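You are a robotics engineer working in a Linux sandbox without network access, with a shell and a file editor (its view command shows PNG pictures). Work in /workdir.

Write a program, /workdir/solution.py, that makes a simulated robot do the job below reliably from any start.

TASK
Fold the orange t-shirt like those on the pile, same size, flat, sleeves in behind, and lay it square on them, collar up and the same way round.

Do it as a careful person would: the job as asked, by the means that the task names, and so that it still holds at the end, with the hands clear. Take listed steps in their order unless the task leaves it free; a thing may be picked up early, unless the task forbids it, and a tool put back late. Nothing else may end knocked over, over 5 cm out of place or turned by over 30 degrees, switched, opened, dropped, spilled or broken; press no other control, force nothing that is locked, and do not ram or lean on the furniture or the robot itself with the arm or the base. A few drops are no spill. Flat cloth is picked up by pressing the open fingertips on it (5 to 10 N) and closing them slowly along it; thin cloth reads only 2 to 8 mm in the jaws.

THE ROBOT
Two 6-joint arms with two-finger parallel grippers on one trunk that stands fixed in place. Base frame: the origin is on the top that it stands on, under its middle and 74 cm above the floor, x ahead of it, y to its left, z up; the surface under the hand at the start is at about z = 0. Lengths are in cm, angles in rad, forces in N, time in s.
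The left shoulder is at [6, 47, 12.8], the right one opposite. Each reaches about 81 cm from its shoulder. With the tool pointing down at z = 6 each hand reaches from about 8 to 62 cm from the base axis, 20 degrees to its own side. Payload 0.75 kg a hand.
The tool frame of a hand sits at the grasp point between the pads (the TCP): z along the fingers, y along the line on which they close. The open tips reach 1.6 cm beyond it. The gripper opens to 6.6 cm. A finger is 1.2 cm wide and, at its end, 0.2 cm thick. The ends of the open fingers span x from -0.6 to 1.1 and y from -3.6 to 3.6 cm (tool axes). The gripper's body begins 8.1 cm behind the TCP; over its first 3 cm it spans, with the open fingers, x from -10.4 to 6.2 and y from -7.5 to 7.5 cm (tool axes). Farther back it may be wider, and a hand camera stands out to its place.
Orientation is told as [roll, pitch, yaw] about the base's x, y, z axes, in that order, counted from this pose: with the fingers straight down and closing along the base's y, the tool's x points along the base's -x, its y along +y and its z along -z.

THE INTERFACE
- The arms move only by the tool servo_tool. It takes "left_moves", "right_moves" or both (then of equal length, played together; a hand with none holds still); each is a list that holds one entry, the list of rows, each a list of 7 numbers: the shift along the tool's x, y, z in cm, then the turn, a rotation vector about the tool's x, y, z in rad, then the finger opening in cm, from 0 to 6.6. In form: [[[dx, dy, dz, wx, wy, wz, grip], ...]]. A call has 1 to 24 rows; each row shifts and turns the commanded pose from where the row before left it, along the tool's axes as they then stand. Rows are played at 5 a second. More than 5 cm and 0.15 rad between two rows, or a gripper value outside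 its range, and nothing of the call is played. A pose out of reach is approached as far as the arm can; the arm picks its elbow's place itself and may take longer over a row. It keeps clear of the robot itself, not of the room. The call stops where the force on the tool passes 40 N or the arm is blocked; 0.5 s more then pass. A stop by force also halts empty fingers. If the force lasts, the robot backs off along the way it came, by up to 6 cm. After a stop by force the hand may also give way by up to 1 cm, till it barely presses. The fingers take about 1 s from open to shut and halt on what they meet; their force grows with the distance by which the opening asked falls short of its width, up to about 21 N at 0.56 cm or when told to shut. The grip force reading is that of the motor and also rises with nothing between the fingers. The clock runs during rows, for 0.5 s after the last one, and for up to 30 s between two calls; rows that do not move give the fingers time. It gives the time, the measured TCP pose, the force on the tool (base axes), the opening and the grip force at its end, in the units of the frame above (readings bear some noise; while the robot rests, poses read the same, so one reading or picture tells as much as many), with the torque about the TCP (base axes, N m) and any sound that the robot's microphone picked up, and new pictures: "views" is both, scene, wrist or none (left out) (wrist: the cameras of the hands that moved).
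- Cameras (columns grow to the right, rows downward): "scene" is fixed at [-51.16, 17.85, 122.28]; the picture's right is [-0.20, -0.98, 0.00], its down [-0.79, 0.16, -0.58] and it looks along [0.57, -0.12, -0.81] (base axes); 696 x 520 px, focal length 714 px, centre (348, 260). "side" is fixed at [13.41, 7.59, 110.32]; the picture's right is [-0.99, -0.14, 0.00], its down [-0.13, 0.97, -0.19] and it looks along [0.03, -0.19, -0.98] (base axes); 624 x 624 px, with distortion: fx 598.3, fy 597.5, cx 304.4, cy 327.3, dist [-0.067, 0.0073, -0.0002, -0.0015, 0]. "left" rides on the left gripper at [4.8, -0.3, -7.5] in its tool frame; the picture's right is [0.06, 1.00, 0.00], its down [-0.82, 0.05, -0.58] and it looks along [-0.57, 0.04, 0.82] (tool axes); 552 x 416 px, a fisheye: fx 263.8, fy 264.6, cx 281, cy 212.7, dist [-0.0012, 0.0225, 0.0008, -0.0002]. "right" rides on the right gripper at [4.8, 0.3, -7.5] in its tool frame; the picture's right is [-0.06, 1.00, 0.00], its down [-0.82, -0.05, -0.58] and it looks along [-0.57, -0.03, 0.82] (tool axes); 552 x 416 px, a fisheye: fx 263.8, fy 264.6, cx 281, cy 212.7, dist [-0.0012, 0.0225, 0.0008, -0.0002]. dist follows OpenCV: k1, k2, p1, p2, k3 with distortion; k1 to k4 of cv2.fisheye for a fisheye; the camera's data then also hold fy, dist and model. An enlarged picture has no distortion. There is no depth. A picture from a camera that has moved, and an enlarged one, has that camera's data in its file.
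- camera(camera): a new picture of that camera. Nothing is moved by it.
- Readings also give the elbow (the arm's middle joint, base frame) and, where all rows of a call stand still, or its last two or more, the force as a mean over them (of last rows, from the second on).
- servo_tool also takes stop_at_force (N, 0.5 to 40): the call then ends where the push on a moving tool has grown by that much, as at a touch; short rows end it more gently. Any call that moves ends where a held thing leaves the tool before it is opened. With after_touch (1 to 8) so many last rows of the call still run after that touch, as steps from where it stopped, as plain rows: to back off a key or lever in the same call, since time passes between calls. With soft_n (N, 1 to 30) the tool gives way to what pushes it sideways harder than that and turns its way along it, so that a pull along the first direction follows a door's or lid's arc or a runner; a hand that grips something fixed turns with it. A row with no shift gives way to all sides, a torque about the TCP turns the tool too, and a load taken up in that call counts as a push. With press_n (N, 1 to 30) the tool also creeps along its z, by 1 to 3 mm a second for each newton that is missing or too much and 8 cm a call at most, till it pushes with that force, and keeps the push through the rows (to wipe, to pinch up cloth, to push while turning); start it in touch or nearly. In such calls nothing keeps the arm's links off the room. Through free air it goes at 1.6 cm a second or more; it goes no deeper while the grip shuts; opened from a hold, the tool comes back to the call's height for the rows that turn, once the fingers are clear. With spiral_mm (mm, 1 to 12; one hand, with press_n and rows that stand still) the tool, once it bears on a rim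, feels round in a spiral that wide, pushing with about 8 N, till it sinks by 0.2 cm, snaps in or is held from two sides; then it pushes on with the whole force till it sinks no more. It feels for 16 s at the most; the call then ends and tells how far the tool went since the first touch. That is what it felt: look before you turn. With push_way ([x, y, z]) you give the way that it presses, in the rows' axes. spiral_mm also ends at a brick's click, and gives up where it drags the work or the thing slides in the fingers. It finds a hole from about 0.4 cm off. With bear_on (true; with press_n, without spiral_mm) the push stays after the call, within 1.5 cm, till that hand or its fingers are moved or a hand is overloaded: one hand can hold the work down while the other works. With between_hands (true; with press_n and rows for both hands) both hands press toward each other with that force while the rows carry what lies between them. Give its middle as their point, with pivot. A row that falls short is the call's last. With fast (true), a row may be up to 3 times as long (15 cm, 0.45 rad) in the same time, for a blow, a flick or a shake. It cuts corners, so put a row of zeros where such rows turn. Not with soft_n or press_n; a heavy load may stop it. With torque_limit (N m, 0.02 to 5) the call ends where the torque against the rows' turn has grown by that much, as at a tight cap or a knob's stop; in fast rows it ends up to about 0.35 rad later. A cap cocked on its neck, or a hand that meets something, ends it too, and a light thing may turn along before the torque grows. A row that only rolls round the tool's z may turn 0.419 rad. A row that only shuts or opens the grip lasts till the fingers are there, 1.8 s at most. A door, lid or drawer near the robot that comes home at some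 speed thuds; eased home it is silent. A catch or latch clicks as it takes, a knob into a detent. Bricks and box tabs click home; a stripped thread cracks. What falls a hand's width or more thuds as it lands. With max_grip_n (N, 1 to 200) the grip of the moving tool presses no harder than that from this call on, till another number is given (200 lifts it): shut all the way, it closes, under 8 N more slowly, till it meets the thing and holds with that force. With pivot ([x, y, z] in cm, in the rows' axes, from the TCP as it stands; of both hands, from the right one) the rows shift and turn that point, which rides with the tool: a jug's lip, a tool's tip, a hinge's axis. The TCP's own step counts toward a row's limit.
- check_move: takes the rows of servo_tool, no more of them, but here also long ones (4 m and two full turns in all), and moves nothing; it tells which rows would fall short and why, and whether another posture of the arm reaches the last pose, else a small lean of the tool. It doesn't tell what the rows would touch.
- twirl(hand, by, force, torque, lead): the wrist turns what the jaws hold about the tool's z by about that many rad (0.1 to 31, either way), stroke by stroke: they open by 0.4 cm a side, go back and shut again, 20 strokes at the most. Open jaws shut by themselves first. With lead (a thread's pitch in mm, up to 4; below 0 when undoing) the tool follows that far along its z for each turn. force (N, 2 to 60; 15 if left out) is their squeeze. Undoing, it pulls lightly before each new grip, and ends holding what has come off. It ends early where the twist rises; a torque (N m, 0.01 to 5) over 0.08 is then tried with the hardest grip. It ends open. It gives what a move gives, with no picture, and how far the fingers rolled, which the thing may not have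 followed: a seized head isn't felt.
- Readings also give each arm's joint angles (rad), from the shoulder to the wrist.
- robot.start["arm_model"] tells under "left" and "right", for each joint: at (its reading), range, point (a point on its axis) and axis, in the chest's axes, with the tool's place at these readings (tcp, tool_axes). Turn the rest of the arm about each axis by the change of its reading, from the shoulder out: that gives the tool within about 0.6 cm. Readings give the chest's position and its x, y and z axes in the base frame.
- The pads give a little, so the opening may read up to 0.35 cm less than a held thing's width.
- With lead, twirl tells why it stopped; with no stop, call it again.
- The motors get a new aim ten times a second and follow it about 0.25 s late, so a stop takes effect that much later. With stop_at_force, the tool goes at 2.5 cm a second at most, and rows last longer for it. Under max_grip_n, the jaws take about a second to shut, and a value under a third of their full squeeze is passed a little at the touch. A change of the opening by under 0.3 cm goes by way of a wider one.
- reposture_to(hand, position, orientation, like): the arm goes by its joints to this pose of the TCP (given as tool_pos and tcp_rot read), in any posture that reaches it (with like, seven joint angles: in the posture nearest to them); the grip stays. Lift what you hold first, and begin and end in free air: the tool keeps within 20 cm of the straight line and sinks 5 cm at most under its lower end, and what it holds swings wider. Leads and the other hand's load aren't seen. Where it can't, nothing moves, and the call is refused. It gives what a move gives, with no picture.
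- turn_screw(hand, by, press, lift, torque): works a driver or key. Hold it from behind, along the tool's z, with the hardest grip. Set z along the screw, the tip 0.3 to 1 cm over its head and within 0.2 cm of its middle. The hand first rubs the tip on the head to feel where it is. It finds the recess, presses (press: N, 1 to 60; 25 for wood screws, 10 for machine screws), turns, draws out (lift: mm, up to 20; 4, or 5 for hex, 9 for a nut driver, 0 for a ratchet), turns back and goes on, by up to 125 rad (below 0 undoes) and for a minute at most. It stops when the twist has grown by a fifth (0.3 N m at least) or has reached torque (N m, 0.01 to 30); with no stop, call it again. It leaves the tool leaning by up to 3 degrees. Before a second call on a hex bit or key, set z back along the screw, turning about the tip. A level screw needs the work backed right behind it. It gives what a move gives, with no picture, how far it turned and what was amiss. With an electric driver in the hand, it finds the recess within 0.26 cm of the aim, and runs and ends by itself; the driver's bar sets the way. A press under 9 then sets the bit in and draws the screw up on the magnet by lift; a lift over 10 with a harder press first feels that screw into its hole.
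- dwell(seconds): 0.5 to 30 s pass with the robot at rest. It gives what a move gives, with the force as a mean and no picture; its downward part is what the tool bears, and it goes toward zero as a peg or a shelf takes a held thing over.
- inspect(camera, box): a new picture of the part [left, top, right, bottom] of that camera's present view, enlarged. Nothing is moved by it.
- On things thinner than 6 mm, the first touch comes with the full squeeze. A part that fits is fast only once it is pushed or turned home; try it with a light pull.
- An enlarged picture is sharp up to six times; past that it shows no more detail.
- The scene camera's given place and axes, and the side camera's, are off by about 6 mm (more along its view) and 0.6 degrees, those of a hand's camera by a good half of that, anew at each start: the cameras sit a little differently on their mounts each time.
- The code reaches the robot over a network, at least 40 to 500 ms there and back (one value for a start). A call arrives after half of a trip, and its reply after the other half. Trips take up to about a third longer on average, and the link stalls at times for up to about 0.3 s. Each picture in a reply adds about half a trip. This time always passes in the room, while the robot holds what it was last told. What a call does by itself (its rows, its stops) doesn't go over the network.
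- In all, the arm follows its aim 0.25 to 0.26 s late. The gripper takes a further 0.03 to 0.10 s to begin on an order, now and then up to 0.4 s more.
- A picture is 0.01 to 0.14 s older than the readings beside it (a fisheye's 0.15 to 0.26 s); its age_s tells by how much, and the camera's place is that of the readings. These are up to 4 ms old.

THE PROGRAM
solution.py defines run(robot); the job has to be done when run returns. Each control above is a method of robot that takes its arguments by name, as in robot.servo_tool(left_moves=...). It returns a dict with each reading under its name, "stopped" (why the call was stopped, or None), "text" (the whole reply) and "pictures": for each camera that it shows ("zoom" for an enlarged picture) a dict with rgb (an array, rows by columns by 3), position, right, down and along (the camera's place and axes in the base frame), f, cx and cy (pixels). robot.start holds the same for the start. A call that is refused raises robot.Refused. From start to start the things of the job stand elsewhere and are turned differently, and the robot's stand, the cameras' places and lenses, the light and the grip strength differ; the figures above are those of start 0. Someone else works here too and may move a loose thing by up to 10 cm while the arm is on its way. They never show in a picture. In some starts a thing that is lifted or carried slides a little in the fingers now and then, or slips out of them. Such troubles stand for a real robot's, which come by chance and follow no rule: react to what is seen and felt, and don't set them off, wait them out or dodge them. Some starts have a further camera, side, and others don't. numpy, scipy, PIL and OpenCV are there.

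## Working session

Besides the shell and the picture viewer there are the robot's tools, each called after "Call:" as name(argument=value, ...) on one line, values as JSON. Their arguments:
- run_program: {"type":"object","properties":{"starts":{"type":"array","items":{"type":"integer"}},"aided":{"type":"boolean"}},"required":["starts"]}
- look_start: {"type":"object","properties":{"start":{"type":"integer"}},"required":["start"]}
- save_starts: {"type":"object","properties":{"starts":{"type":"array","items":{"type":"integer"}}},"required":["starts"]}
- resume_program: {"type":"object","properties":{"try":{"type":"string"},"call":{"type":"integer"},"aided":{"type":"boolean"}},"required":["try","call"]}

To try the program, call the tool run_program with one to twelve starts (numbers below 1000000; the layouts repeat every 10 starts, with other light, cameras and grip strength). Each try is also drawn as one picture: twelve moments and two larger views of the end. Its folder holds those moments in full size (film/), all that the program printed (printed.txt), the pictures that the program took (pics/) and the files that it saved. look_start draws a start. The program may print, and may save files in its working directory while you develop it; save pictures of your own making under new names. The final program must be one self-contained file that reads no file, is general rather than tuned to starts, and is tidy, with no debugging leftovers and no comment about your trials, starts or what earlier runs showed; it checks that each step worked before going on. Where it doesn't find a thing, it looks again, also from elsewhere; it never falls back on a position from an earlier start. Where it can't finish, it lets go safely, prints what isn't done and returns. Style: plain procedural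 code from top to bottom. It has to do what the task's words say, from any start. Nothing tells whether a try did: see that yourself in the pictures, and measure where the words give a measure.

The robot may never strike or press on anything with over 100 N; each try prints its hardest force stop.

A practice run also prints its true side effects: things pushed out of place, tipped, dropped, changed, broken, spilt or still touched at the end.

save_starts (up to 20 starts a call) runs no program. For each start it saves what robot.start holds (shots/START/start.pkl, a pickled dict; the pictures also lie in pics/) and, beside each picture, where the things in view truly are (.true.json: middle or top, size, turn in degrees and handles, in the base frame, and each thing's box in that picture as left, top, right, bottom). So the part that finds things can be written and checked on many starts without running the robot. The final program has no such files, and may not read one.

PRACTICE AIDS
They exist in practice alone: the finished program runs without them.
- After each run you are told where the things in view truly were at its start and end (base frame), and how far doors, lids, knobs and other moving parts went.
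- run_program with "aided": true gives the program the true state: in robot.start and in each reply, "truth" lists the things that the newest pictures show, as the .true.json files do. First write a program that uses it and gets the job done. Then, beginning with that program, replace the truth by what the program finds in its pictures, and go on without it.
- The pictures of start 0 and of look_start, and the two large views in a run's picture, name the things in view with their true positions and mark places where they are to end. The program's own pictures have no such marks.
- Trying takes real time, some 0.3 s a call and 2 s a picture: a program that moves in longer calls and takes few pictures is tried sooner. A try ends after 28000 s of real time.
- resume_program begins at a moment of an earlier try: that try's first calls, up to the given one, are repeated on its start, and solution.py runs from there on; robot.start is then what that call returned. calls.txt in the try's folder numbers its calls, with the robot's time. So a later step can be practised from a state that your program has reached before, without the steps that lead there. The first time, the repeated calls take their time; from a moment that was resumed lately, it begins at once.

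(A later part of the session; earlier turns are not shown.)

View /workdir/runs/031_start400/film.png

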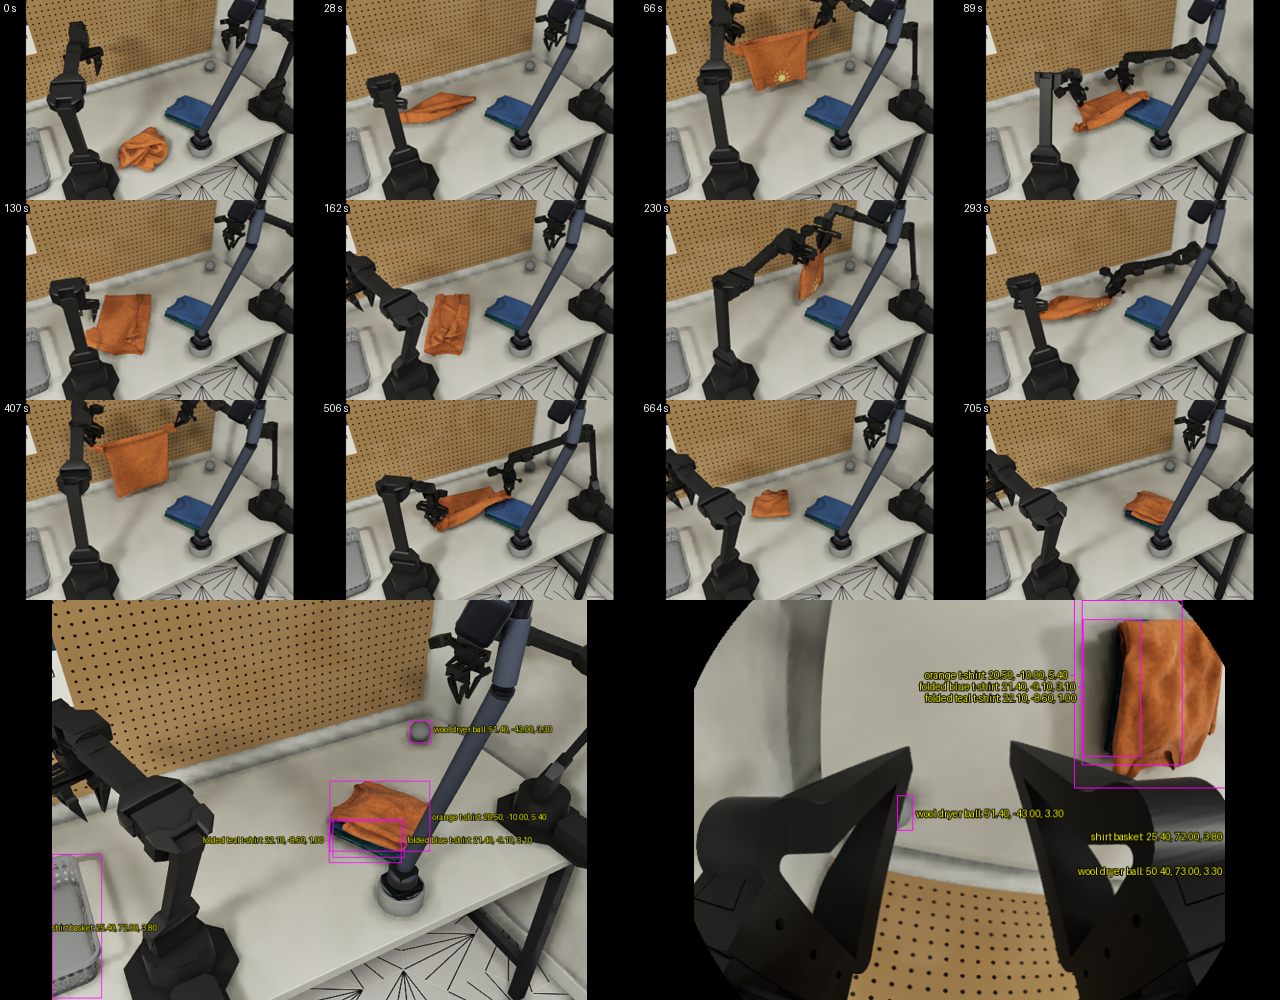

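```bash
cd /workdir; cat solution.py | sed -n 1,420p
```

```text
"""Spread the orange t-shirt, fold it like those on the pile and lay it on them.

Lengths are in cm and angles in degrees. A hand's aim is the vector
[fingertip x, y, z, yaw, tilt of the fingers toward x, toward y, finger opening].
"""
import contextlib
import re

import cv2
import numpy as np
from scipy import ndimage, optimize, stats
from scipy.spatial.transform import Rotation

HANDS = ("left", "right")
SIDES = {"left": 1, "right": -1}
SHOULDER = {"left": np.array([6.0, 47.0, 12.8]), "right": np.array([6.0, -47.0, 12.8])}
FINGERS_DOWN = np.diag([-1.0, 1.0, -1.0])
TIP, OPEN = 1.6, 6.6
HAND_LENGTH, FOREARM, UPPER_ARM = 21.6, 30.0, 30.6
HAND_HULL = np.array([[x, side * y, -9.7] for x, y in ((-12, 3), (-3, 7.5), (3, 7.5), (6.2, 1)) for side in (1, -1)])
MAX_SPAN, MAX_WRIST_BEND, MAX_TURN = 58.0, 2.1, 0.145
WALL_X, SHELF_X, SHELF_Z = 61.5, 45.5, 65.0
MAST = np.array([[np.clip((7 - z) / 3, -16.5, 0), 0, z] for z in np.arange(2, 72, 0.5)])
PILE_TOP, ROUNDED_EDGES = 4.2, 0.9
FRONT = np.array([47.0, 7.0])
LEFTWARD, RIGHTWARD, OUTWARD = (0.15, 0.4), (0.1, -0.25), (1.0, 0.0)
ATTEMPTS = 10

# The table is mapped from above: rows run toward -x, columns toward -y.
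MAP_X, MAP_Y, MAP_SHAPE, PX = 62.0, 62.0, (350, 520), 5

state = {}


class Setback(Exception):
    """A step did not work; the shirt has to be looked at again."""


# ---------------------------------------------------------------- geometry

def unit(v):
    return np.asarray(v, float) / (np.linalg.norm(v) + 1e-9)


def way(angle):
    return np.array([np.cos(np.radians(angle)), np.sin(np.radians(angle))])


def angle_of(v):
    return float(np.degrees(np.arctan2(v[1], v[0])))


def wrap(angle, period=360):
    return (angle + period / 2) % period - period / 2


def placed(points, frame):
    """Points of a frame (x, y, angle), in table coordinates."""
    return np.asarray(points, float) @ np.array([way(frame[2]), way(frame[2] + 90)]) + frame[:2]


def within(points, frame):
    """Table points in the coordinates of a frame (x, y, angle)."""
    return (np.asarray(points, float) - frame[:2]) @ np.array([way(frame[2]), way(frame[2] + 90)]).T


def distance(a, b):
    return np.linalg.norm(np.asarray(a, float)[..., :2] - np.asarray(b, float)[..., :2], axis=-1)


def to_map(points):
    points = np.asarray(points, float)
    return np.stack([MAP_Y - points[..., 1], MAP_X - points[..., 0]], -1) * PX - 0.5


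def from_map(pixels):
    pixels = (np.asarray(pixels, float) + 0.5) / PX
    return np.stack([MAP_X - pixels[..., 1], MAP_Y - pixels[..., 0]], -1)


GRID = from_map(np.stack(np.meshgrid(np.arange(MAP_SHAPE[1]), np.arange(MAP_SHAPE[0])), -1))


# ---------------------------------------------------------------- arms

def bearing(hand, point):
    return angle_of(np.asarray(point[:2]) - SHOULDER[hand][:2])


def reach(hand, point):
    return distance(point, SHOULDER[hand])


def other(hand):
    return HANDS[hand == "left"]


def tool_axes(yaw, tilts):
    tilts = np.radians(np.atleast_2d(tilts))
    tilted = Rotation.from_rotvec(np.c_[tilts[:, 1], -tilts[:, 0], np.zeros(len(tilts))])
    return tilted.as_matrix() @ (Rotation.from_euler("z", yaw, degrees=True).as_matrix() @ FINGERS_DOWN)


def workable_tilt(hand, aim, direction):
    """An aim's tilt, increased in a direction until the arm reaches it and the hand clears the wall."""
    tilts = aim[4:6] + np.arange(0, 110, 0.5)[:, None] * direction
    axes = tool_axes(aim[3], tilts)
    wrist = aim[:3] - HAND_LENGTH * axes[:, :, 2] - SHOULDER[hand]
    span, out = np.linalg.norm(wrist, axis=1), np.linalg.norm(wrist[:, :2], axis=1)
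    slope = np.arctan2(out, wrist[:, 2]) + np.arccos(
        np.clip((span ** 2 + FOREARM ** 2 - UPPER_ARM ** 2) / (2 * FOREARM * span), -1, 1))
    forearm = np.c_[wrist[:, :2] * (np.sin(slope) / out)[:, None], np.cos(slope)]
    bend = np.arccos(np.clip((forearm * axes[:, :, 2]).sum(1), -1, 1))
    excess = np.max([span - MAX_SPAN, 10 * (bend - MAX_WRIST_BEND),
                     aim[0] + (axes[:, 0] @ HAND_HULL.T).max(1) - WALL_X], axis=0)
    return tilts[np.argmin(np.maximum(excess, 0))]


def pose(hand, aim):
    axes = tool_axes(aim[3], workable_tilt(hand, aim, way(bearing(hand, aim))))[0]
    return aim[:3] - TIP * axes[:, 2], axes


def measured_pose(hand):
    reply = state["reply"]
    return np.array(reply[hand + "_tool_pos"]), Rotation.from_euler("xyz", reply[hand + "_tcp_rot"]).as_matrix() @ FINGERS_DOWN


def fingertip(hand):
    position, axes = measured_pose(hand)
    return position + TIP * axes[:, 2]


def holds(hand):
    return state[hand][6] == 0 and state["reply"][hand + "_finger_gap"] > 0.05


def sag(hand, point):
    """How far the soft arm hangs below its command."""
    return np.interp(reach(hand, point), (45, 70), (0.2, 1.2))


def command_read_off(hand):
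    position, axes = measured_pose(hand)
    return position + (0, 0, sag(hand, position)), axes


def mend_command(hand):
    """Stops shift the commanded pose unseen; a hand at rest in free air shows by how much."""
    (position, axes), (told, told_axes) = command_read_off(hand), state["commanded"][hand]
    turn = Rotation.from_matrix(axes @ told_axes.T).as_rotvec()
    state["commanded"][hand] = (position - np.clip(position - told, (-0.6, -0.6, -0.3), (0.6, 0.6, 0.3)),
                                Rotation.from_rotvec(turn - np.clip(turn, -0.025, 0.025)).as_matrix() @ told_axes)


def take_over(robot):
    """Begin from the hands' present poses. A hand's shift is how far its own readings lie from the table map."""
    state.clear()
    state.update(robot=robot, reply=robot.start, commanded={}, shift={hand: np.zeros(2) for hand in HANDS})
    for hand in HANDS:
        position, axes = state["commanded"][hand] = command_read_off(hand)
        tilt = unit(axes[:2, 2]) * np.degrees(np.arccos(np.clip(-axes[2, 2], -1, 1)))
        turned = FINGERS_DOWN @ tool_axes(0, tilt)[0].T @ axes
        yaw = bearing(hand, position) + wrap(angle_of(turned[:2, 1]) - 90 - bearing(hand, position))
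        state[hand] = np.array([*fingertip(hand), yaw, *tilt, min(robot.start[hand + "_finger_gap"], OPEN)])


def at(point=(None, None), z=None, yaw=None, tilt=(None, None), grip=None):
    """An aim; what is left out stays as it is."""
    return np.array([*point[:2], z, yaw, *tilt, grip], float)


def rows_between(poses, aims):
    return np.array([[*(a.T @ (q - p)), *Rotation.from_matrix(a.T @ b).as_rotvec(), np.clip(aim[6], 0, OPEN)]
                     for (p, a), (q, b), aim in zip(poses, poses[1:], aims)])


def plan(stations, step):
    """Rows that lead the hands through the stations: for each row its station, and each hand's aim, pose and row."""
    here = {hand: (state[hand], state["commanded"][hand]) for hand in stations[0]}
    planned = []
    for station in stations:
        goals = [station]
        while goals:
            ahead = {hand: (aim, pose(hand, aim)) for hand, aim in goals.pop().items()}
            rows = {hand: rows_between([here[hand][1], ahead[hand][1]], [ahead[hand][0]])[0] for hand in here}
            parts = max(max(np.linalg.norm(row[:3]) / step, np.linalg.norm(row[3:6]) / MAX_TURN) for row in rows.values())
            parts = int(np.ceil(parts))
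            if parts > 1 and max(np.abs(ahead[hand][0] - here[hand][0]).max() for hand in here) > 0.8:
                goals += [{hand: here[hand][0] + (ahead[hand][0] - here[hand][0]) * k / parts for hand in here}
                          for k in range(parts, 0, -1)]
                continue
            parts = max(parts, 1)
            planned += [(station, ahead, {hand: [*(row[:6] / parts), row[6]] for hand, row in rows.items()})] * parts
            here = ahead
    return planned


def move(paths, step=4.8, views=None, carrying=False):
    """Lead each hand of paths through its list of aims, both in step; when carrying, stop where a hand loses the cloth."""
    stations, aims = [], {hand: state[hand] for hand in paths}
    for i in range(max(len(path) for path in paths.values())):
        asked = {hand: path[min(i, len(path) - 1)] for hand, path in paths.items()}
        aims = {hand: np.where(np.isnan(asked[hand]), aims[hand], asked[hand]) for hand in paths}
        stations.append(aims)
    planned, stops = plan(stations, step), 0
    while planned:
        call = {hand + "_moves": [[[float(v) for v in rows[hand]] for _, _, rows in planned[:24]]] for hand in paths}
        if views and len(planned) <= 24:
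            call["views"] = views
        reply = state["reply"] = state["robot"].servo_tool(**call)
        halted = [hand for hand in paths if reply["stopped"] or re.search(f"(^|{hand} hand )out of reach", reply["text"], re.M)]
        last_row = re.search(r"row (\d+)", reply["stopped"] or reply["text"]) if halted else None
        done = int(np.clip(int(last_row.group(1)) if last_row else 24, 1, len(planned)))
        station, reached, _ = planned[done - 1]
        planned = planned[done:]
        for hand in paths:
            state[hand], state["commanded"][hand] = reached[hand][0].copy(), reached[hand][1]
        for hand in paths:
            if hand in halted or np.linalg.norm(fingertip(hand) - state[hand][:3]) > 8:
                state[hand][:3], state["commanded"][hand] = fingertip(hand), command_read_off(hand)
        if carrying and not all(holds(hand) for hand in paths):
            raise Setback("the cloth slipped out of the fingers")
        if halted:
            stops += 1
            if stops > 2 or "left the tool" not in (reply["stopped"] or "left the tool"):
                raise Setback(reply["stopped"] or "a hand could not reach its place")
            planned = plan(stations[[s is station for s in stations].index(True):], step)


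# ---------------------------------------------------------------- pictures

def project(camera, points):
    """Pixels at which a camera shows points of the base frame."""
    rays = np.asarray(points, float) - np.asarray(camera["position"])
    x, y, z = (rays @ np.asarray(camera[axis]) for axis in ("right", "down", "along"))
    k = camera.get("dist")
    if camera.get("model") == "fisheye":
        r = np.hypot(x, y) + 1e-9
        t = np.arctan2(r, z)
        scale = t * np.polyval([k[3], k[2], k[1], k[0], 1], t * t) / r
        u, v = x * scale, y * scale
    else:
        u, v = x / np.maximum(z, 1e-3), y / np.maximum(z, 1e-3)
        if k is not None:
            r2 = np.minimum(u * u + v * v, 2)
            scale = np.polyval([k[4], k[1], k[0], 1], r2)
            u, v = (u * scale + 2 * k[2] * u * v + k[3] * (r2 + 2 * u * u),
                    v * scale + 2 * k[3] * u * v + k[2] * (r2 + 2 * v * v))
    return np.stack([camera["cx"] + camera["f"] * u, camera["cy"] + camera.get("fy", camera["f"]) * v], -1)


def channels(view):
    return cv2.GaussianBlur(view, (3, 3), 0).astype(np.float32).transpose(2, 0, 1)


def orange(view):
    r, g, b = channels(view)
    return (r > 1.38 * g + 4) & (r > 1.8 * b + 4)


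def yellow(view):
    r, g, b = channels(view)
    return (g > 1.45 * b + 4) & (r > g) & ~orange(view)


def shirt_colours(view):
    return orange(view) | yellow(view)


def pile_colour(view):
    """What has the colour of the largest dyed thing that is not orange."""
    colours = channels(view).transpose(1, 2, 0) + 4
    tint = np.log(colours) - np.log(colours).mean(-1, keepdims=True)
    tint -= np.median(tint[colours.min(-1) >= np.quantile(colours.min(-1), 0.8)], axis=0)
    strength = np.linalg.norm(tint, axis=-1)
    dyed = opened((strength > 0.3) & (tint[..., 0] < 0.1) & (colours.max(-1) > 40), 0.6)
    if not dyed.any():
        return dyed
    own = np.median(tint[largest_blob(dyed)], axis=0)
    return opened(dyed & (tint @ unit(own) > 0.93 * strength) & (strength > 0.55 * np.linalg.norm(own)), 0.6)


def disc(radius):
    size = 2 * int(round(radius * PX)) + 1
    return cv2.getStructuringElement(cv2.MORPH_ELLIPSE, (size, size))


def opened(mask, radius):
    return cv2.morphologyEx(mask.astype(np.uint8), cv2.MORPH_OPEN, disc(radius)) > 0


def widened(mask, radius):
    return cv2.dilate(mask.astype(np.uint8), disc(radius)) > 0


def shifted(mask, shift):
    return ndimage.shift(mask, -np.asarray(shift) * PX, order=0)


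def hull(mask):
    filled = np.zeros(mask.shape, np.uint8)
    if mask.any():
        cv2.fillConvexPoly(filled, cv2.convexHull(cv2.findNonZero(mask.astype(np.uint8))), 1)
    return filled > 0


def largest_blob(mask):
    mask = cv2.morphologyEx(mask.astype(np.uint8), cv2.MORPH_CLOSE, disc(0.4))
    contours = cv2.findContours(mask, cv2.RETR_EXTERNAL, cv2.CHAIN_APPROX_NONE)[0]
    blob = np.zeros(mask.shape, np.uint8)
    if contours:
        cv2.drawContours(blob, [max(contours, key=cv2.contourArea)], 0, 1, -1)
    return blob > 0


def outline(mask):
    contours = cv2.findContours(mask.astype(np.uint8), cv2.RETR_EXTERNAL, cv2.CHAIN_APPROX_NONE)[0]
    return from_map(max(contours, key=cv2.contourArea)[:, 0])


def area(mask):
    return mask.sum() / PX ** 2


def inward(mask, point, radius=4.0):
    """The direction from a point on the outline into the cloth."""
    return unit(GRID[mask & (distance(GRID, point) < radius)].mean(0) - point)


def top_view(name, camera, height):
    """A picture redrawn on the table map, true for things at the given height, and where nothing hides these."""
    eye = np.asarray(camera["position"])
    rays = np.dstack([GRID, np.full(MAP_SHAPE, height)]) - eye
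    view = cv2.remap(np.ascontiguousarray(camera["rgb"]), project(camera, eye + rays).astype(np.float32), None, cv2.INTER_LINEAR)
    if name in HANDS:
        position, axes = measured_pose(name)
        eye, rays = (eye - position) @ axes, rays @ axes
        at_tips = eye + rays * ((TIP - eye[2]) / np.maximum(rays[..., 2:], 1e-3))
        hidden = (at_tips[..., 0] < 1.0) & (np.abs(at_tips[..., 1]) > state["reply"][name + "_finger_gap"] / 2 - 0.6)
    else:
        behind = (eye[0] + rays[..., 0] * (1 - SHELF_Z / eye[2]) > SHELF_X).astype(np.uint8)
        for point in MAST[MAST[:, 2] < 0.8 * eye[2]]:
            scale = (eye[2] - height) / (eye[2] - point[2])
            cv2.circle(behind, to_map(eye + scale * (point - eye)).astype(int).tolist(), int(2.6 * scale * PX), 1, -1)
        hidden = behind > 0
    colours = channels(view)
    light = colours.max(0)
    dark = (light < 0.35 * np.quantile(light, 0.9)) & (np.ptp(colours, axis=0) < 0.35 * light + 6)
    return view, ~hidden & ~widened(opened(dark, 0.8), 0.6)


def offset(mask, known, second_view, weight, most=4):
    """How far a second view of a thing lies from the first, and the weighted area on which they still differ."""
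    def overlap(first, second):
        return cv2.matchTemplate(np.pad(first, most * PX).astype(np.float32), (second * weight).astype(np.float32), cv2.TM_CCORR)

    mismatch = (overlap(mask & known, ~second_view) + overlap(~mask & known, second_view)) / PX ** 2
    shifts = np.stack(np.indices(mismatch.shape), -1) / PX - most
    best = np.unravel_index(np.argmin(mismatch + 0.25 * (shifts ** 2).sum(-1)), mismatch.shape)
    return shifts[best], float(mismatch[best])


# ---------------------------------------------------------------- the shirt's shape

# The flat shirt in its own frame: x toward the collar; the other side is the mirror image.
NECK, SEAM, CUFF, UNDER_CUFF, ARMPIT, HEM = np.array(
    [[21.5, 5.4], [15.7, 15.6], [10.5, 24.7], [3.5, 19.6], [3.8, 15.6], [-21.3, 15.6]])
MIRROR = np.array([1.0, -1.0])
BODY = np.array([NECK, SEAM, HEM, HEM * MIRROR, SEAM * MIRROR, NECK * MIRROR])
SLEEVE = np.array([SEAM, CUFF, UNDER_CUFF, ARMPIT])
STATIONS = np.arange(-17.0, 15, 3)


def fit_shape(mask, guess, parts, counts):
    """The frame near a guess in which a shape best explains a mask, and the area left unexplained.

    parts lists the shape's polygons with how surely each shows, counts is the part of the map that is compared.
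    """
    seen, weight = (cv2.resize(m.astype(np.float32), None, fx=0.5, fy=0.5, interpolation=cv2.INTER_AREA) for m in (mask, counts))

    def misfit(frame):
        expected = np.zeros_like(seen)
        for part, sureness in parts:
            cv2.fillConvexPoly(expected, np.round((to_map(placed(part, frame)) - 0.5) * 8).astype(np.int32), sureness, shift=4)
        return float((weight * (expected * (1 - seen) + seen * (expected == 0))).sum()) * 4 / PX ** 2

    for _ in range(2):
        best = optimize.minimize(misfit, guess, method="Nelder-Mead", options={
            "initial_simplex": np.vstack([guess, guess + np.diag([3, 3, 8])]), "maxfev": 120, "xatol": 0.05, "fatol": 0.1})
        guess = best.x
    return best.x, best.fun


def fit_flat(mask, guess, sleeves, counts):
    """Fit the flat shirt; sleeves tells how surely these lie spread out."""
    return fit_shape(mask, guess, [(SLEEVE, sleeves), (SLEEVE * MIRROR, sleeves), (BODY, 1.0)], counts)


def fit_hem(mask):
    """The frame (x outward) of the edge that looks most like the hem, and the area left unexplained."""
    points = GRID[::2, ::2][mask[::2, ::2]]
    fits = []
    for angle in range(-50, 51, 2):
        x, y = within(points, (0, 0, angle)).T
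        edge = np.quantile(x, 0.99) + 0.2
        band = y[x > edge - 8]
        misfit = 16 * HEM[1] + (len(band) - 2 * (np.abs(band - band.mean()) < HEM[1]).sum()) * 4 / PX ** 2
        fits.append((np.array([*placed([edge, band.mean()], np.array([0, 0, angle])), angle]), misfit))
    return min(fits, key=lambda fit: fit[1])


def farthest(mask, frame, direction, among=None):
    """The point of the outline that lies farthest in a direction; all in the coordinates of a frame."""
    points = within(outline(mask), frame)
    if among is not None:
        points = points[among(*points.T)]
    if not len(points):
        raise Setback("the shirt does not lie where it should")
    return points[np.argmax(points @ direction)]
```

```bash
cd /workdir; for s in 400 401 402 403 404 405 406 407 408 409; do echo == $s; cat runs/031_start$s/printed.txt | cut -c1-220; ls runs/031_start$s/pics | grep side.png | sed -n '1p;$p'; done; cat runs/031_start400/pics/335_side.json
```

```text
== 400
Attempt 1 ended because the fold came loose on the way to the pile.
The orange shirt lies folded on the pile.
000_side.png
335_side.png
== 401
Attempt 1 ended because the shirt does not lie where it should.
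Attempt 2 ended because stopped in row 16 (left hand): the arm was blocked; the commanded pose is now the measured one.
Attempt 3 ended because the fold came loose on the way to the pile.
The orange shirt lies folded on the pile.
000_side.png
564_side.png
== 402
The orange shirt lies folded on the pile.
000_side.png
149_side.png
== 403
Attempt 1 ended because the fold came loose on the way to the pile.
The orange shirt lies folded on the pile.
000_side.png
266_side.png
== 404
The orange shirt lies folded on the pile.
000_side.png
125_side.png
== 405
Attempt 1 ended because the fold came loose on the way to the pile.
Attempt 2 ended because the shirt does not lie square on the pile.
Attempt 3 ended because the shirt did not fold in half neatly.
The orange shirt lies folded on the pile.
000_side.png
566_side.png
== 406
Attempt 1 ended because the shirt did not fold in half neatly.
The orange shirt lies folded on the pile.
000_side.png
235_side.png
== 407
Attempt 1 ended because the fold came loose on the way to the pile.
Attempt 2 ended because the cloth slipped out of the fingers.
Attempt 3 ended because the fold came loose on the way to the pile.
Attempt 4 ended because the shirt does not lie square on the pile.
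Attempt 5 ended because the shirt does not lie square on the pile.
Attempt 6 ended because the fold came loose on the way to the pile.
Attempt 7 ended because the shirt does not lie square on the pile.
The orange shirt lies folded on the pile.
000_side.png
997_side.png
== 408
The orange shirt lies folded on the pile.
000_side.png
122_side.png
== 409
The orange shirt lies folded on the pile.
000_side.png
117_side.png
{"position": [-7.29, -2.92, 105.74], "right": [0.0471, -0.9989, 0.0], "down": [-0.952, -0.0448, -0.3028], "along": [0.3025, 0.0142, -0.9531], "f": 502.5, "cx": 304.4, "cy": 327.3, "fy": 501.8, "dist": [-0.067, 0.0073, -0.0002, -0.0015, 0], "model": "radial", "age_s": 0.091}
```

```bash
cd /workdir; sed -n 420,800p solution.py
```

```text
    return points[np.argmax(points @ direction)]


def side_edge(mask, frame, along, side):
    return farthest(mask, frame, (0, side), lambda x, y: np.abs(x - along) < 0.7)[1]


def top_edge(mask, frame, across):
    return farthest(mask, frame, (1, 0), lambda x, y: np.abs(y - across) < 0.4)[0]


def box_around(mask, angle=None):
    """The frame, length and width of the smallest rectangle around a mask; x is near the angle or along the longer side."""
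    middle, (length, width), turn = cv2.minAreaRect(outline(mask).astype(np.float32))
    if angle is None:
        angle = turn + 90 * (length < width)
    if abs(wrap(turn - angle, 180)) > 45:
        length, width = width, length
    return np.array([*middle, angle + wrap(turn - angle, 90)]), length, width


# ---------------------------------------------------------------- looking

def fixed_cameras():
    """The fixed cameras, the one that shows the work best coming first."""
    pictures = state["robot"].start["pictures"]
    work = (np.abs(GRID - [34, 6]) < [25, 32]).all(-1)
    return sorted((name for name in ("side", "scene") if name in pictures),
                  key=lambda name: top_view(name, pictures[name], 0)[1][work].mean() + 0.25 * (name == "side"), reverse=True)


def survey(colours, height, what):
    """Map a thing by its colours, from more and more places until all of it has been seen."""
    found, known = np.zeros(MAP_SHAPE, bool), np.zeros(MAP_SHAPE, bool)
    holding = [fingertip(hand) for hand in HANDS if state[hand][6] == 0]
    matters = np.all([distance(GRID, point) > radius for point, radius in
                      [((0, 0), 7), *[(point, 13) for point in SHOULDER.values()], *[(point, 18) for point in holding]]], axis=0)
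    missing = found
    for source in state["cameras"] + ([] if holding else [(32, 20), (32, -14)]):
        name = source
        if source not in state["cameras"]:
            spot = GRID[largest_blob(missing)].mean(0) if missing.any() else np.array(source)
            spot = np.clip(spot, (18, -28), (48, 30))
            name = "left" if spot[1] > 0 else "right"
            move({name: [at(z=28, grip=OPEN), at(spot, yaw=bearing(name, spot), tilt=(0, 0)), at()]})
        reply = state["robot"].camera(camera=name)
        view, free = top_view(name, reply["pictures"][name], height)
        if name in HANDS:
            step_aside([name])
        part = opened(colours(view) & free, 0.2)
        if found.any():
            shift, _ = offset(found, known, part, free & widened(missing, 8))
            part, free = shifted(part, -shift), shifted(free, -shift)
        else:
            state["view"] = view
        found, known = found | part & ~known, known | free
        pieces = ndimage.label(widened(found, 0.4) | ~known)[0]
        thing = found & np.isin(pieces, pieces[largest_blob(found) & found][:1])
        mask = largest_blob(thing | hull(thing) & ~known)
        missing = widened(mask, 1.0) & ~known & matters
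        if area(mask) > 120 and area(missing) < 4:
            break
    if area(mask) < 120:
        raise Setback(f"{what} is nowhere to be seen")
    state["known"] = known
    return mask


def find_shirt(height=0.7):
    return survey(shirt_colours, height, "the orange shirt")


def shows_print(shirt):
    """Whether the print on the shirt's front was in the latest view."""
    return area(opened(yellow(state["view"]), 0.6) & shirt) > 3


def find_pile():
    """The top shirt of the pile: its frame (x toward the collar, where it is narrower), size and outline."""
    mask = survey(pile_colour, PILE_TOP - 0.5, "the pile")
    frame, length, width = box_around(mask)
    along = within(GRID[mask], frame)[:, 0]
    frame[2] = wrap(frame[2] + 180 * ((along > length / 2 - 2).sum() > (along < 2 - length / 2).sum()))
    shape = within(cv2.convexHull(outline(mask).astype(np.float32))[:, 0], frame)
    return {"frame": frame, "length": length + ROUNDED_EDGES, "width": width + ROUNDED_EDGES, "shape": shape}


def follow_pile():
    """See whether the pile has been moved, going by as much of it as shows."""
    pile, name = state["pile"], state["cameras"][0]
    reply = state["robot"].camera(camera=name)
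    view, free = top_view(name, reply["pictures"][name], PILE_TOP - 0.5)
    counts = free & ~widened(shirt_colours(view), 1.0) & (distance(GRID, pile["frame"]) < 36)
    seen, frame = pile_colour(view) & counts, pile["frame"]
    corners = np.round(to_map(placed(pile["shape"], frame))).astype(np.int32)
    expected = cv2.fillConvexPoly(np.zeros(MAP_SHAPE, np.uint8), corners, 1) > 0
    guesses = [frame] + ([np.array([*GRID[seen].mean(0), frame[2]])] if area(seen) > 100 else [])
    moved, misfit = min((fit_shape(seen, guess, [(pile["shape"], 1.0)], counts) for guess in guesses), key=lambda fit: fit[1])
    if area(seen & ~expected) > 8 and misfit < area((seen ^ expected) & counts) - 15:
        pile["frame"] = moved
    return pile["frame"]


# ---------------------------------------------------------------- handling cloth

def off_pile(points):
    """How far points lie outside the pile."""
    pile = state["pile"]
    return (np.abs(within(points, pile["frame"])) - [pile["length"] / 2, pile["width"] / 2]).max(-1)


def ground(point, margin=0.0):
    return PILE_TOP * (off_pile(point[:2]) < margin)


def nearest_yaw(hand, point, yaw, period=180):
    return bearing(hand, point) + wrap(yaw - bearing(hand, point), period)


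def yaw_by_pile(point, yaw):
    """Close to the pile, the fingers have to open along its edge."""
    pile = state["pile"]
    if off_pile(point) > 6.5:
        return yaw
    return pile["frame"][2] + 90 * np.argmax(np.abs(within(point, pile["frame"])) - [pile["length"] / 2, pile["width"] / 2])


def grip_pose(hand, point, yaw, tilt=(0, 0)):
    """The yaw and the least tilt that reach a point of the table with both fingertips level."""
    outward = bearing(hand, point)
    aside = wrap(yaw - outward, 180)
    for limit in (45, 20, 0):
        lean = np.clip(aside, -limit, limit)
        turned = yaw + (lean - aside) * (reach(hand, point) > 56 or limit < 45)
        needed = workable_tilt(hand, at(point + 1.5 * way(outward), 0, turned, tilt, 0), way(outward + lean))
        if np.linalg.norm(needed) < 54:
            return turned, needed
    raise Setback("the shirt lies out of reach")


def hover(spots, shirt, height):
    """Bring the hands over their spots; their own cameras tell where the cloth lies, and whether it still does as mapped."""
    paths = {}
    for hand, (point, *stance) in spots.items():
        if point[0] > WALL_X - 2.5 or not 14 < reach(hand, point) < 73 or distance(point, (0, 0)) < 7:
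            raise Setback("the shirt lies out of reach")
        low = max(ground(point) + height + 4.5, ground(point, 4) + 1.8)
        clear = max(low + 4, ground(point, 6) + 7)
        above = at(point + state["shift"][hand], clear, *grip_pose(hand, point, *stance), OPEN)
        paths[hand] = [at(z=max(clear, state[hand][2])), above, at(z=low), at()]
    move(paths, views="wrist")
    for hand in spots:
        mend_command(hand)
    for hand, (point, *_) in spots.items():
        view, free = top_view(hand, state["reply"]["pictures"][hand], ground(point) + height)
        weight = free * np.exp(-distance(GRID, point + state["shift"][hand]) ** 2 / 50)
        more, mismatch = offset(shifted(shirt, state["shift"][hand]), np.ones(MAP_SHAPE, bool), shirt_colours(view), weight)
        if mismatch > 10 or np.linalg.norm(more) > 3.5:
            return False
        state["shift"][hand] = state["shift"][hand] + more
    return True


def pinch(points, gap, height, firmer):
    """Press the open fingertips on the cloth and close them along it."""
    goals = {hand: point + state["shift"][hand] for hand, point in points.items()}
    aims = {hand: goal - 0.4 * way(bearing(hand, goal)) for hand, goal in goals.items()}
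    for _ in range(2):
        move({hand: [at(aim, ground(points[hand]) + z, grip=gap)
                     for z in (height + 2.2, height + 0.7, 0.65 - reach(hand, aim) / 65)] for hand, aim in aims.items()})
        aims = {hand: aim + goals[hand] - fingertip(hand)[:2]
                for hand, aim in aims.items() if distance(fingertip(hand), goals[hand]) > 1.0}
        if not aims:
            break
    for _ in range(2):
        loose = [hand for hand in points if state["reply"][hand + "_ft_force"][2] < 5]
        if loose:
            move({hand: [at(z=state[hand][2] - reach(hand, points[hand]) / 105), at()] for hand in loose})
    depths = {hand: fingertip(hand)[2] - (1 + firmer) * (reach(hand, goal) / 69) ** 1.3 for hand, goal in goals.items()}
    try:
        move({hand: [at(z=z) for z in np.linspace(state[hand][2], depth, 4)[1:]] + [at(grip=gap / 2), at(grip=0)]
              for hand, depth in depths.items()})
    except Setback:
        # Fingers that bear too hard on the table close with less pressure.
        move({hand: [at(z=depth + 0.2), at(grip=0)] for hand, depth in depths.items()})
    return all(holds(hand) for hand in points)


def grasp(choose, shirt, gap=4.0, height=0.3):
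    """Pinch the shirt at the spots (point, yaw, tilt) that choose picks on its map; look again after a miss. Gives the latest map."""
    for attempt in range(4):
        spots = choose(shirt)
        if hover(spots, shirt, height) or attempt > 0:
            with contextlib.suppress(Setback):
                if pinch({hand: spot[0] for hand, spot in spots.items()}, min(gap + 0.7 * attempt, OPEN), height, 0.15 * attempt):
                    return shirt
        put_down(spots)
        shirt = find_shirt()
    raise Setback("the fingers caught no cloth")


def held_point(hand):
    """The point of the map that a hand holds."""
    return fingertip(hand)[:2] - state["shift"][hand]


def carry(paths, step=4.8):
    move(paths, step, carrying=True)


def let_go(hands):
    """Open the hands and draw them off the cloth along their fingers."""
    paths = {}
    for hand in hands:
        back = [state[hand][:3] - length * state["commanded"][hand][1][:, 2] for length in (1.8, 5.5)]
        paths[hand] = [at(z=max(state[hand][2], fingertip(hand)[2])), at(grip=max(3.5, state[hand][6])),
                       *[at(point, point[2]) for point in back], at(z=max(back[1][2], 12))]
    move(paths)


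def step_aside(hands=HANDS):
    rest = {"left": (27, 54), "right": (30, -38)}
    move({hand: [at(rest[hand], 26, bearing(hand, rest[hand]), (0, 0))] for hand in hands})


def put_down(hands=HANDS):
    let_go(hands)
    step_aside(hands)


def free_hands():
    """Free both hands, laying what one of them carries on the table in front."""
    carrying = [hand for hand in HANDS if holds(hand) and fingertip(hand)[2] > 10][:1]
    others = [hand for hand in HANDS if hand not in carrying]
    put_down(others)
    for hand in carrying:
        point = FRONT * (1, 2 * SIDES[hand])
        move({hand: [at(point, max(state[hand][2], 30), bearing(hand, point), (0, 0)), at(z=6)]})
        put_down(carrying)


def pair(middle, direction, span):
    """Where the two hands stand, side by side across a direction."""
    return {"left": middle + span / 2 * way(direction + 90), "right": middle - span / 2 * way(direction + 90)}


def stretch(middle, direction, spans):
    """Part the hands by stages until the cloth between them is taut; gives the span that keeps it nearly so."""
    for span in spans:
        carry({hand: [at(point)] for hand, point in pair(middle, direction, span).items()})
        lag = span - distance(fingertip("left"), fingertip("right"))
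        if lag > 1.7:
            return span - 2 * lag + 2.5
    return span - 1


def lay(ends, direction, track):
    """Lay hanging cloth out behind the hands, which travel in a direction; a track lists the way left to go, height and tilt."""
    carry({hand: [at(end - left * way(direction), max(z, ground(end - left * way(direction), 5) + 2.3), tilt=tilt * way(direction))
                  for left, z, tilt in track] for hand, end in ends.items()})


def swing(ends, height, tilts, rise):
    """Paths that swing the held edge over to its ends, tilting the hands on the way; rise is their height for their length."""
    paths = {}
    for hand, end in ends.items():
        start, end = state[hand].copy(), end + state["shift"][hand]
        length = distance(start, end)
        if rise > 0.5:
            track = [(0.2, 0.45 * length + 1), (0.7, rise * length + 1.2), (1.1, 0.55 * length + 1), (1.06, height + 1.5), (1, height)]
        else:
            track = [((1 - np.cos(a)) / 2, np.interp(a, (0, np.pi), (max(start[2], 0.5), height)) + (rise * length + 0.8) * np.sin(a))
                     for a in np.linspace(0, np.pi, 7)[1:]]
        paths[hand] = [at(start[:2] + part * (end - start[:2]), z, tilt=start[4:6] + min(part, 1) * (tilts[hand] - start[4:6]))
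                       for part, z in track]
    return paths


# ---------------------------------------------------------------- spreading the shirt

def within_reach(hand, points):
    """Which points a hand can pinch; the farther it reaches, the more it leans and the more room it needs from the pile."""
    far = reach(hand, points)
    return ((np.abs(far - 45) < 24) & (distance(points, (0, 0)) > 17) & (points[:, 0] < 58)
            & (off_pile(points) > np.interp(far, (50, 62), (5.5, 11))))


def tip_spot(hand, shirt, tip, depth, period):
    point = tip + depth * inward(shirt, tip)
    yaw = nearest_yaw(hand, point, angle_of(point - tip), period)
    return {hand: (point, nearest_yaw(hand, point, yaw_by_pile(point, yaw)))}


def loose_tip(shirt, liking):
    """A spot on a part that stands out, by preference in a direction; or on the shoulder, if the shirt lies on the pile."""
    for hand in HANDS:
        points = outline(shirt)
        points = points[within_reach(hand, points)]
        if len(points):
            return tip_spot(hand, shirt, points[np.argmax(distance(points, GRID[shirt].mean(0)) + points @ liking)], 1.8, 180)
    pile = state["pile"]
    points = GRID[opened(shirt, 1.5) & (off_pile(GRID) < -2.5)]
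    if not len(points):
        raise Setback("the shirt lies out of reach")
    shoulder = placed([pile["length"] / 2, pile["width"] / 2 - 4.5], pile["frame"])
    return {"left": (points[np.argmin(distance(points, shoulder))], pile["frame"][2])}


def far_end(shirt, hand):
    """A spot on the end that lies farthest from the other hand, a little to one side so as to miss a corner that lies next to it."""
    points = outline(shirt)
    return tip_spot(hand, shirt, points[np.argmax(distance(points, state[other(hand)]))] + (1.2, 0), 1.5, 90)


def draw_out(hand):
    """Lift the shirt with one hand, trail it in a line across the table and take its lowest corner with the other."""
    start, taker = state[hand][:2], other(hand)
    track = {"left": [at([38, 12], 42), at([44, -8], 50, -50, (0, 0)), at([47, 18], 33), at([48, 42], 3, -30, 30 * way(-15))],
             "right": [at([44, -2], 42), at([44, 8], 50, 50, (0, 0)), at([47, -18], 33), at([47, -30], 12, 30, 15 * way(15))]}[hand]
    move({hand: [at(start + 0.2 * (FRONT - start), 22, grip=0), *track]}, carrying=holds(hand))
    shirt = find_shirt()
    lack = reach(taker, far_end(shirt, taker)[taker][0]) - 65
    if lack > 5:
        nearer = at((0, min(1.2 * lack, 24) * SIDES[taker]), 0, 0, (0, 0), 0)
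        move({hand: [at(z=16), track[-2] + nearer, track[-1] + nearer]})
        shirt = find_shirt()
    grasp(lambda shirt: far_end(shirt, taker), shirt, gap=3.3)


def snagged(hand):
    """Whether cloth hangs on the fingers of an open hand."""
    camera = state["robot"].camera(camera=hand)["pictures"][hand]
    beyond = fingertip(hand) + np.linspace((0, -4.5, 1), (0, 4.5, 1), 19) @ measured_pose(hand)[1].T
    return ndimage.map_coordinates(orange(camera["rgb"]), project(camera, beyond).T[::-1], order=0).sum() > 1


def take_up(liking):
    """Pinch a part of the shirt that stands out, unless it hangs on a finger already; gives the hand that has it."""
    for hand in HANDS:
        if snagged(hand):
            return hand
    grasp(lambda shirt: loose_tip(shirt, liking), find_shirt(), gap=5, height=1.0)
    hand = next(hand for hand in HANDS if holds(hand))
    if not state["shift"][other(hand)].any():
        state["shift"][other(hand)] = state["shift"][hand]
    return hand


def free_cuff(shirt):
    """The cuff that sticks out when the shirt was laid down by its other cuff and a hem corner, if it lies so."""
    seen, counts = shirt & state["known"], (GRID[..., 0] > 37) * np.where(state["known"], 1.0, 0.15)
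    fits = [fit_flat(shirt, np.array([x, FRONT[1], angle]), 1.0, counts) for x in (27, 33) for angle in (45, -45)]
    fits = [(frame, misfit) for frame, misfit in fits if 25 < abs(frame[2]) < 60 and misfit < 70]
    if not fits or area(seen & (GRID[..., 0] > 45)) < 45:
        return {}
    frame, _ = min(fits, key=lambda fit: fit[1])
    hand = "right" if frame[2] > 0 else "left"
    points = outline(seen)
    points = points[points[:, 0] > points[:, 0].max() - 8]
    return tip_spot(hand, seen, points[np.argmin(distance(points, placed([5, 23.5 * SIDES[hand]], frame)))], 2.0, 1)


def shows_hem(shirt):
    hem, misfit = fit_hem(shirt)
    return misfit < 23 and abs(hem[2]) < 20


def lay_in_front(spans, track):
    """Hang the shirt between the hands and lay it down with its lower end pointing away."""
    carry({hand: [at(z=16), at(point, track[0][1] + 3, -55 * SIDES[hand], (0, 0))]
           for hand, point in pair(FRONT, 0, spans[0] - 6).items()})
    span = stretch(FRONT, 0, spans)
    lay(pair(np.array([30, FRONT[1]]), 0, span - 1.5), 180, track)


def lay_by_cuffs():
    """Lay the shirt down by the corners that the hands hold, then by both cuffs; tells whether the second cuff showed."""
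    lay_in_front((43, 46, 48, 50, 52), [(24, 30, 0), (24, 27, 0), (19, 22, 0), (12.5, 14, 0), (4, 4.5, 0), (1, 2, 0)])
    shirt = find_shirt()
    if not shows_hem(shirt):
        cuff = free_cuff(shirt)
```

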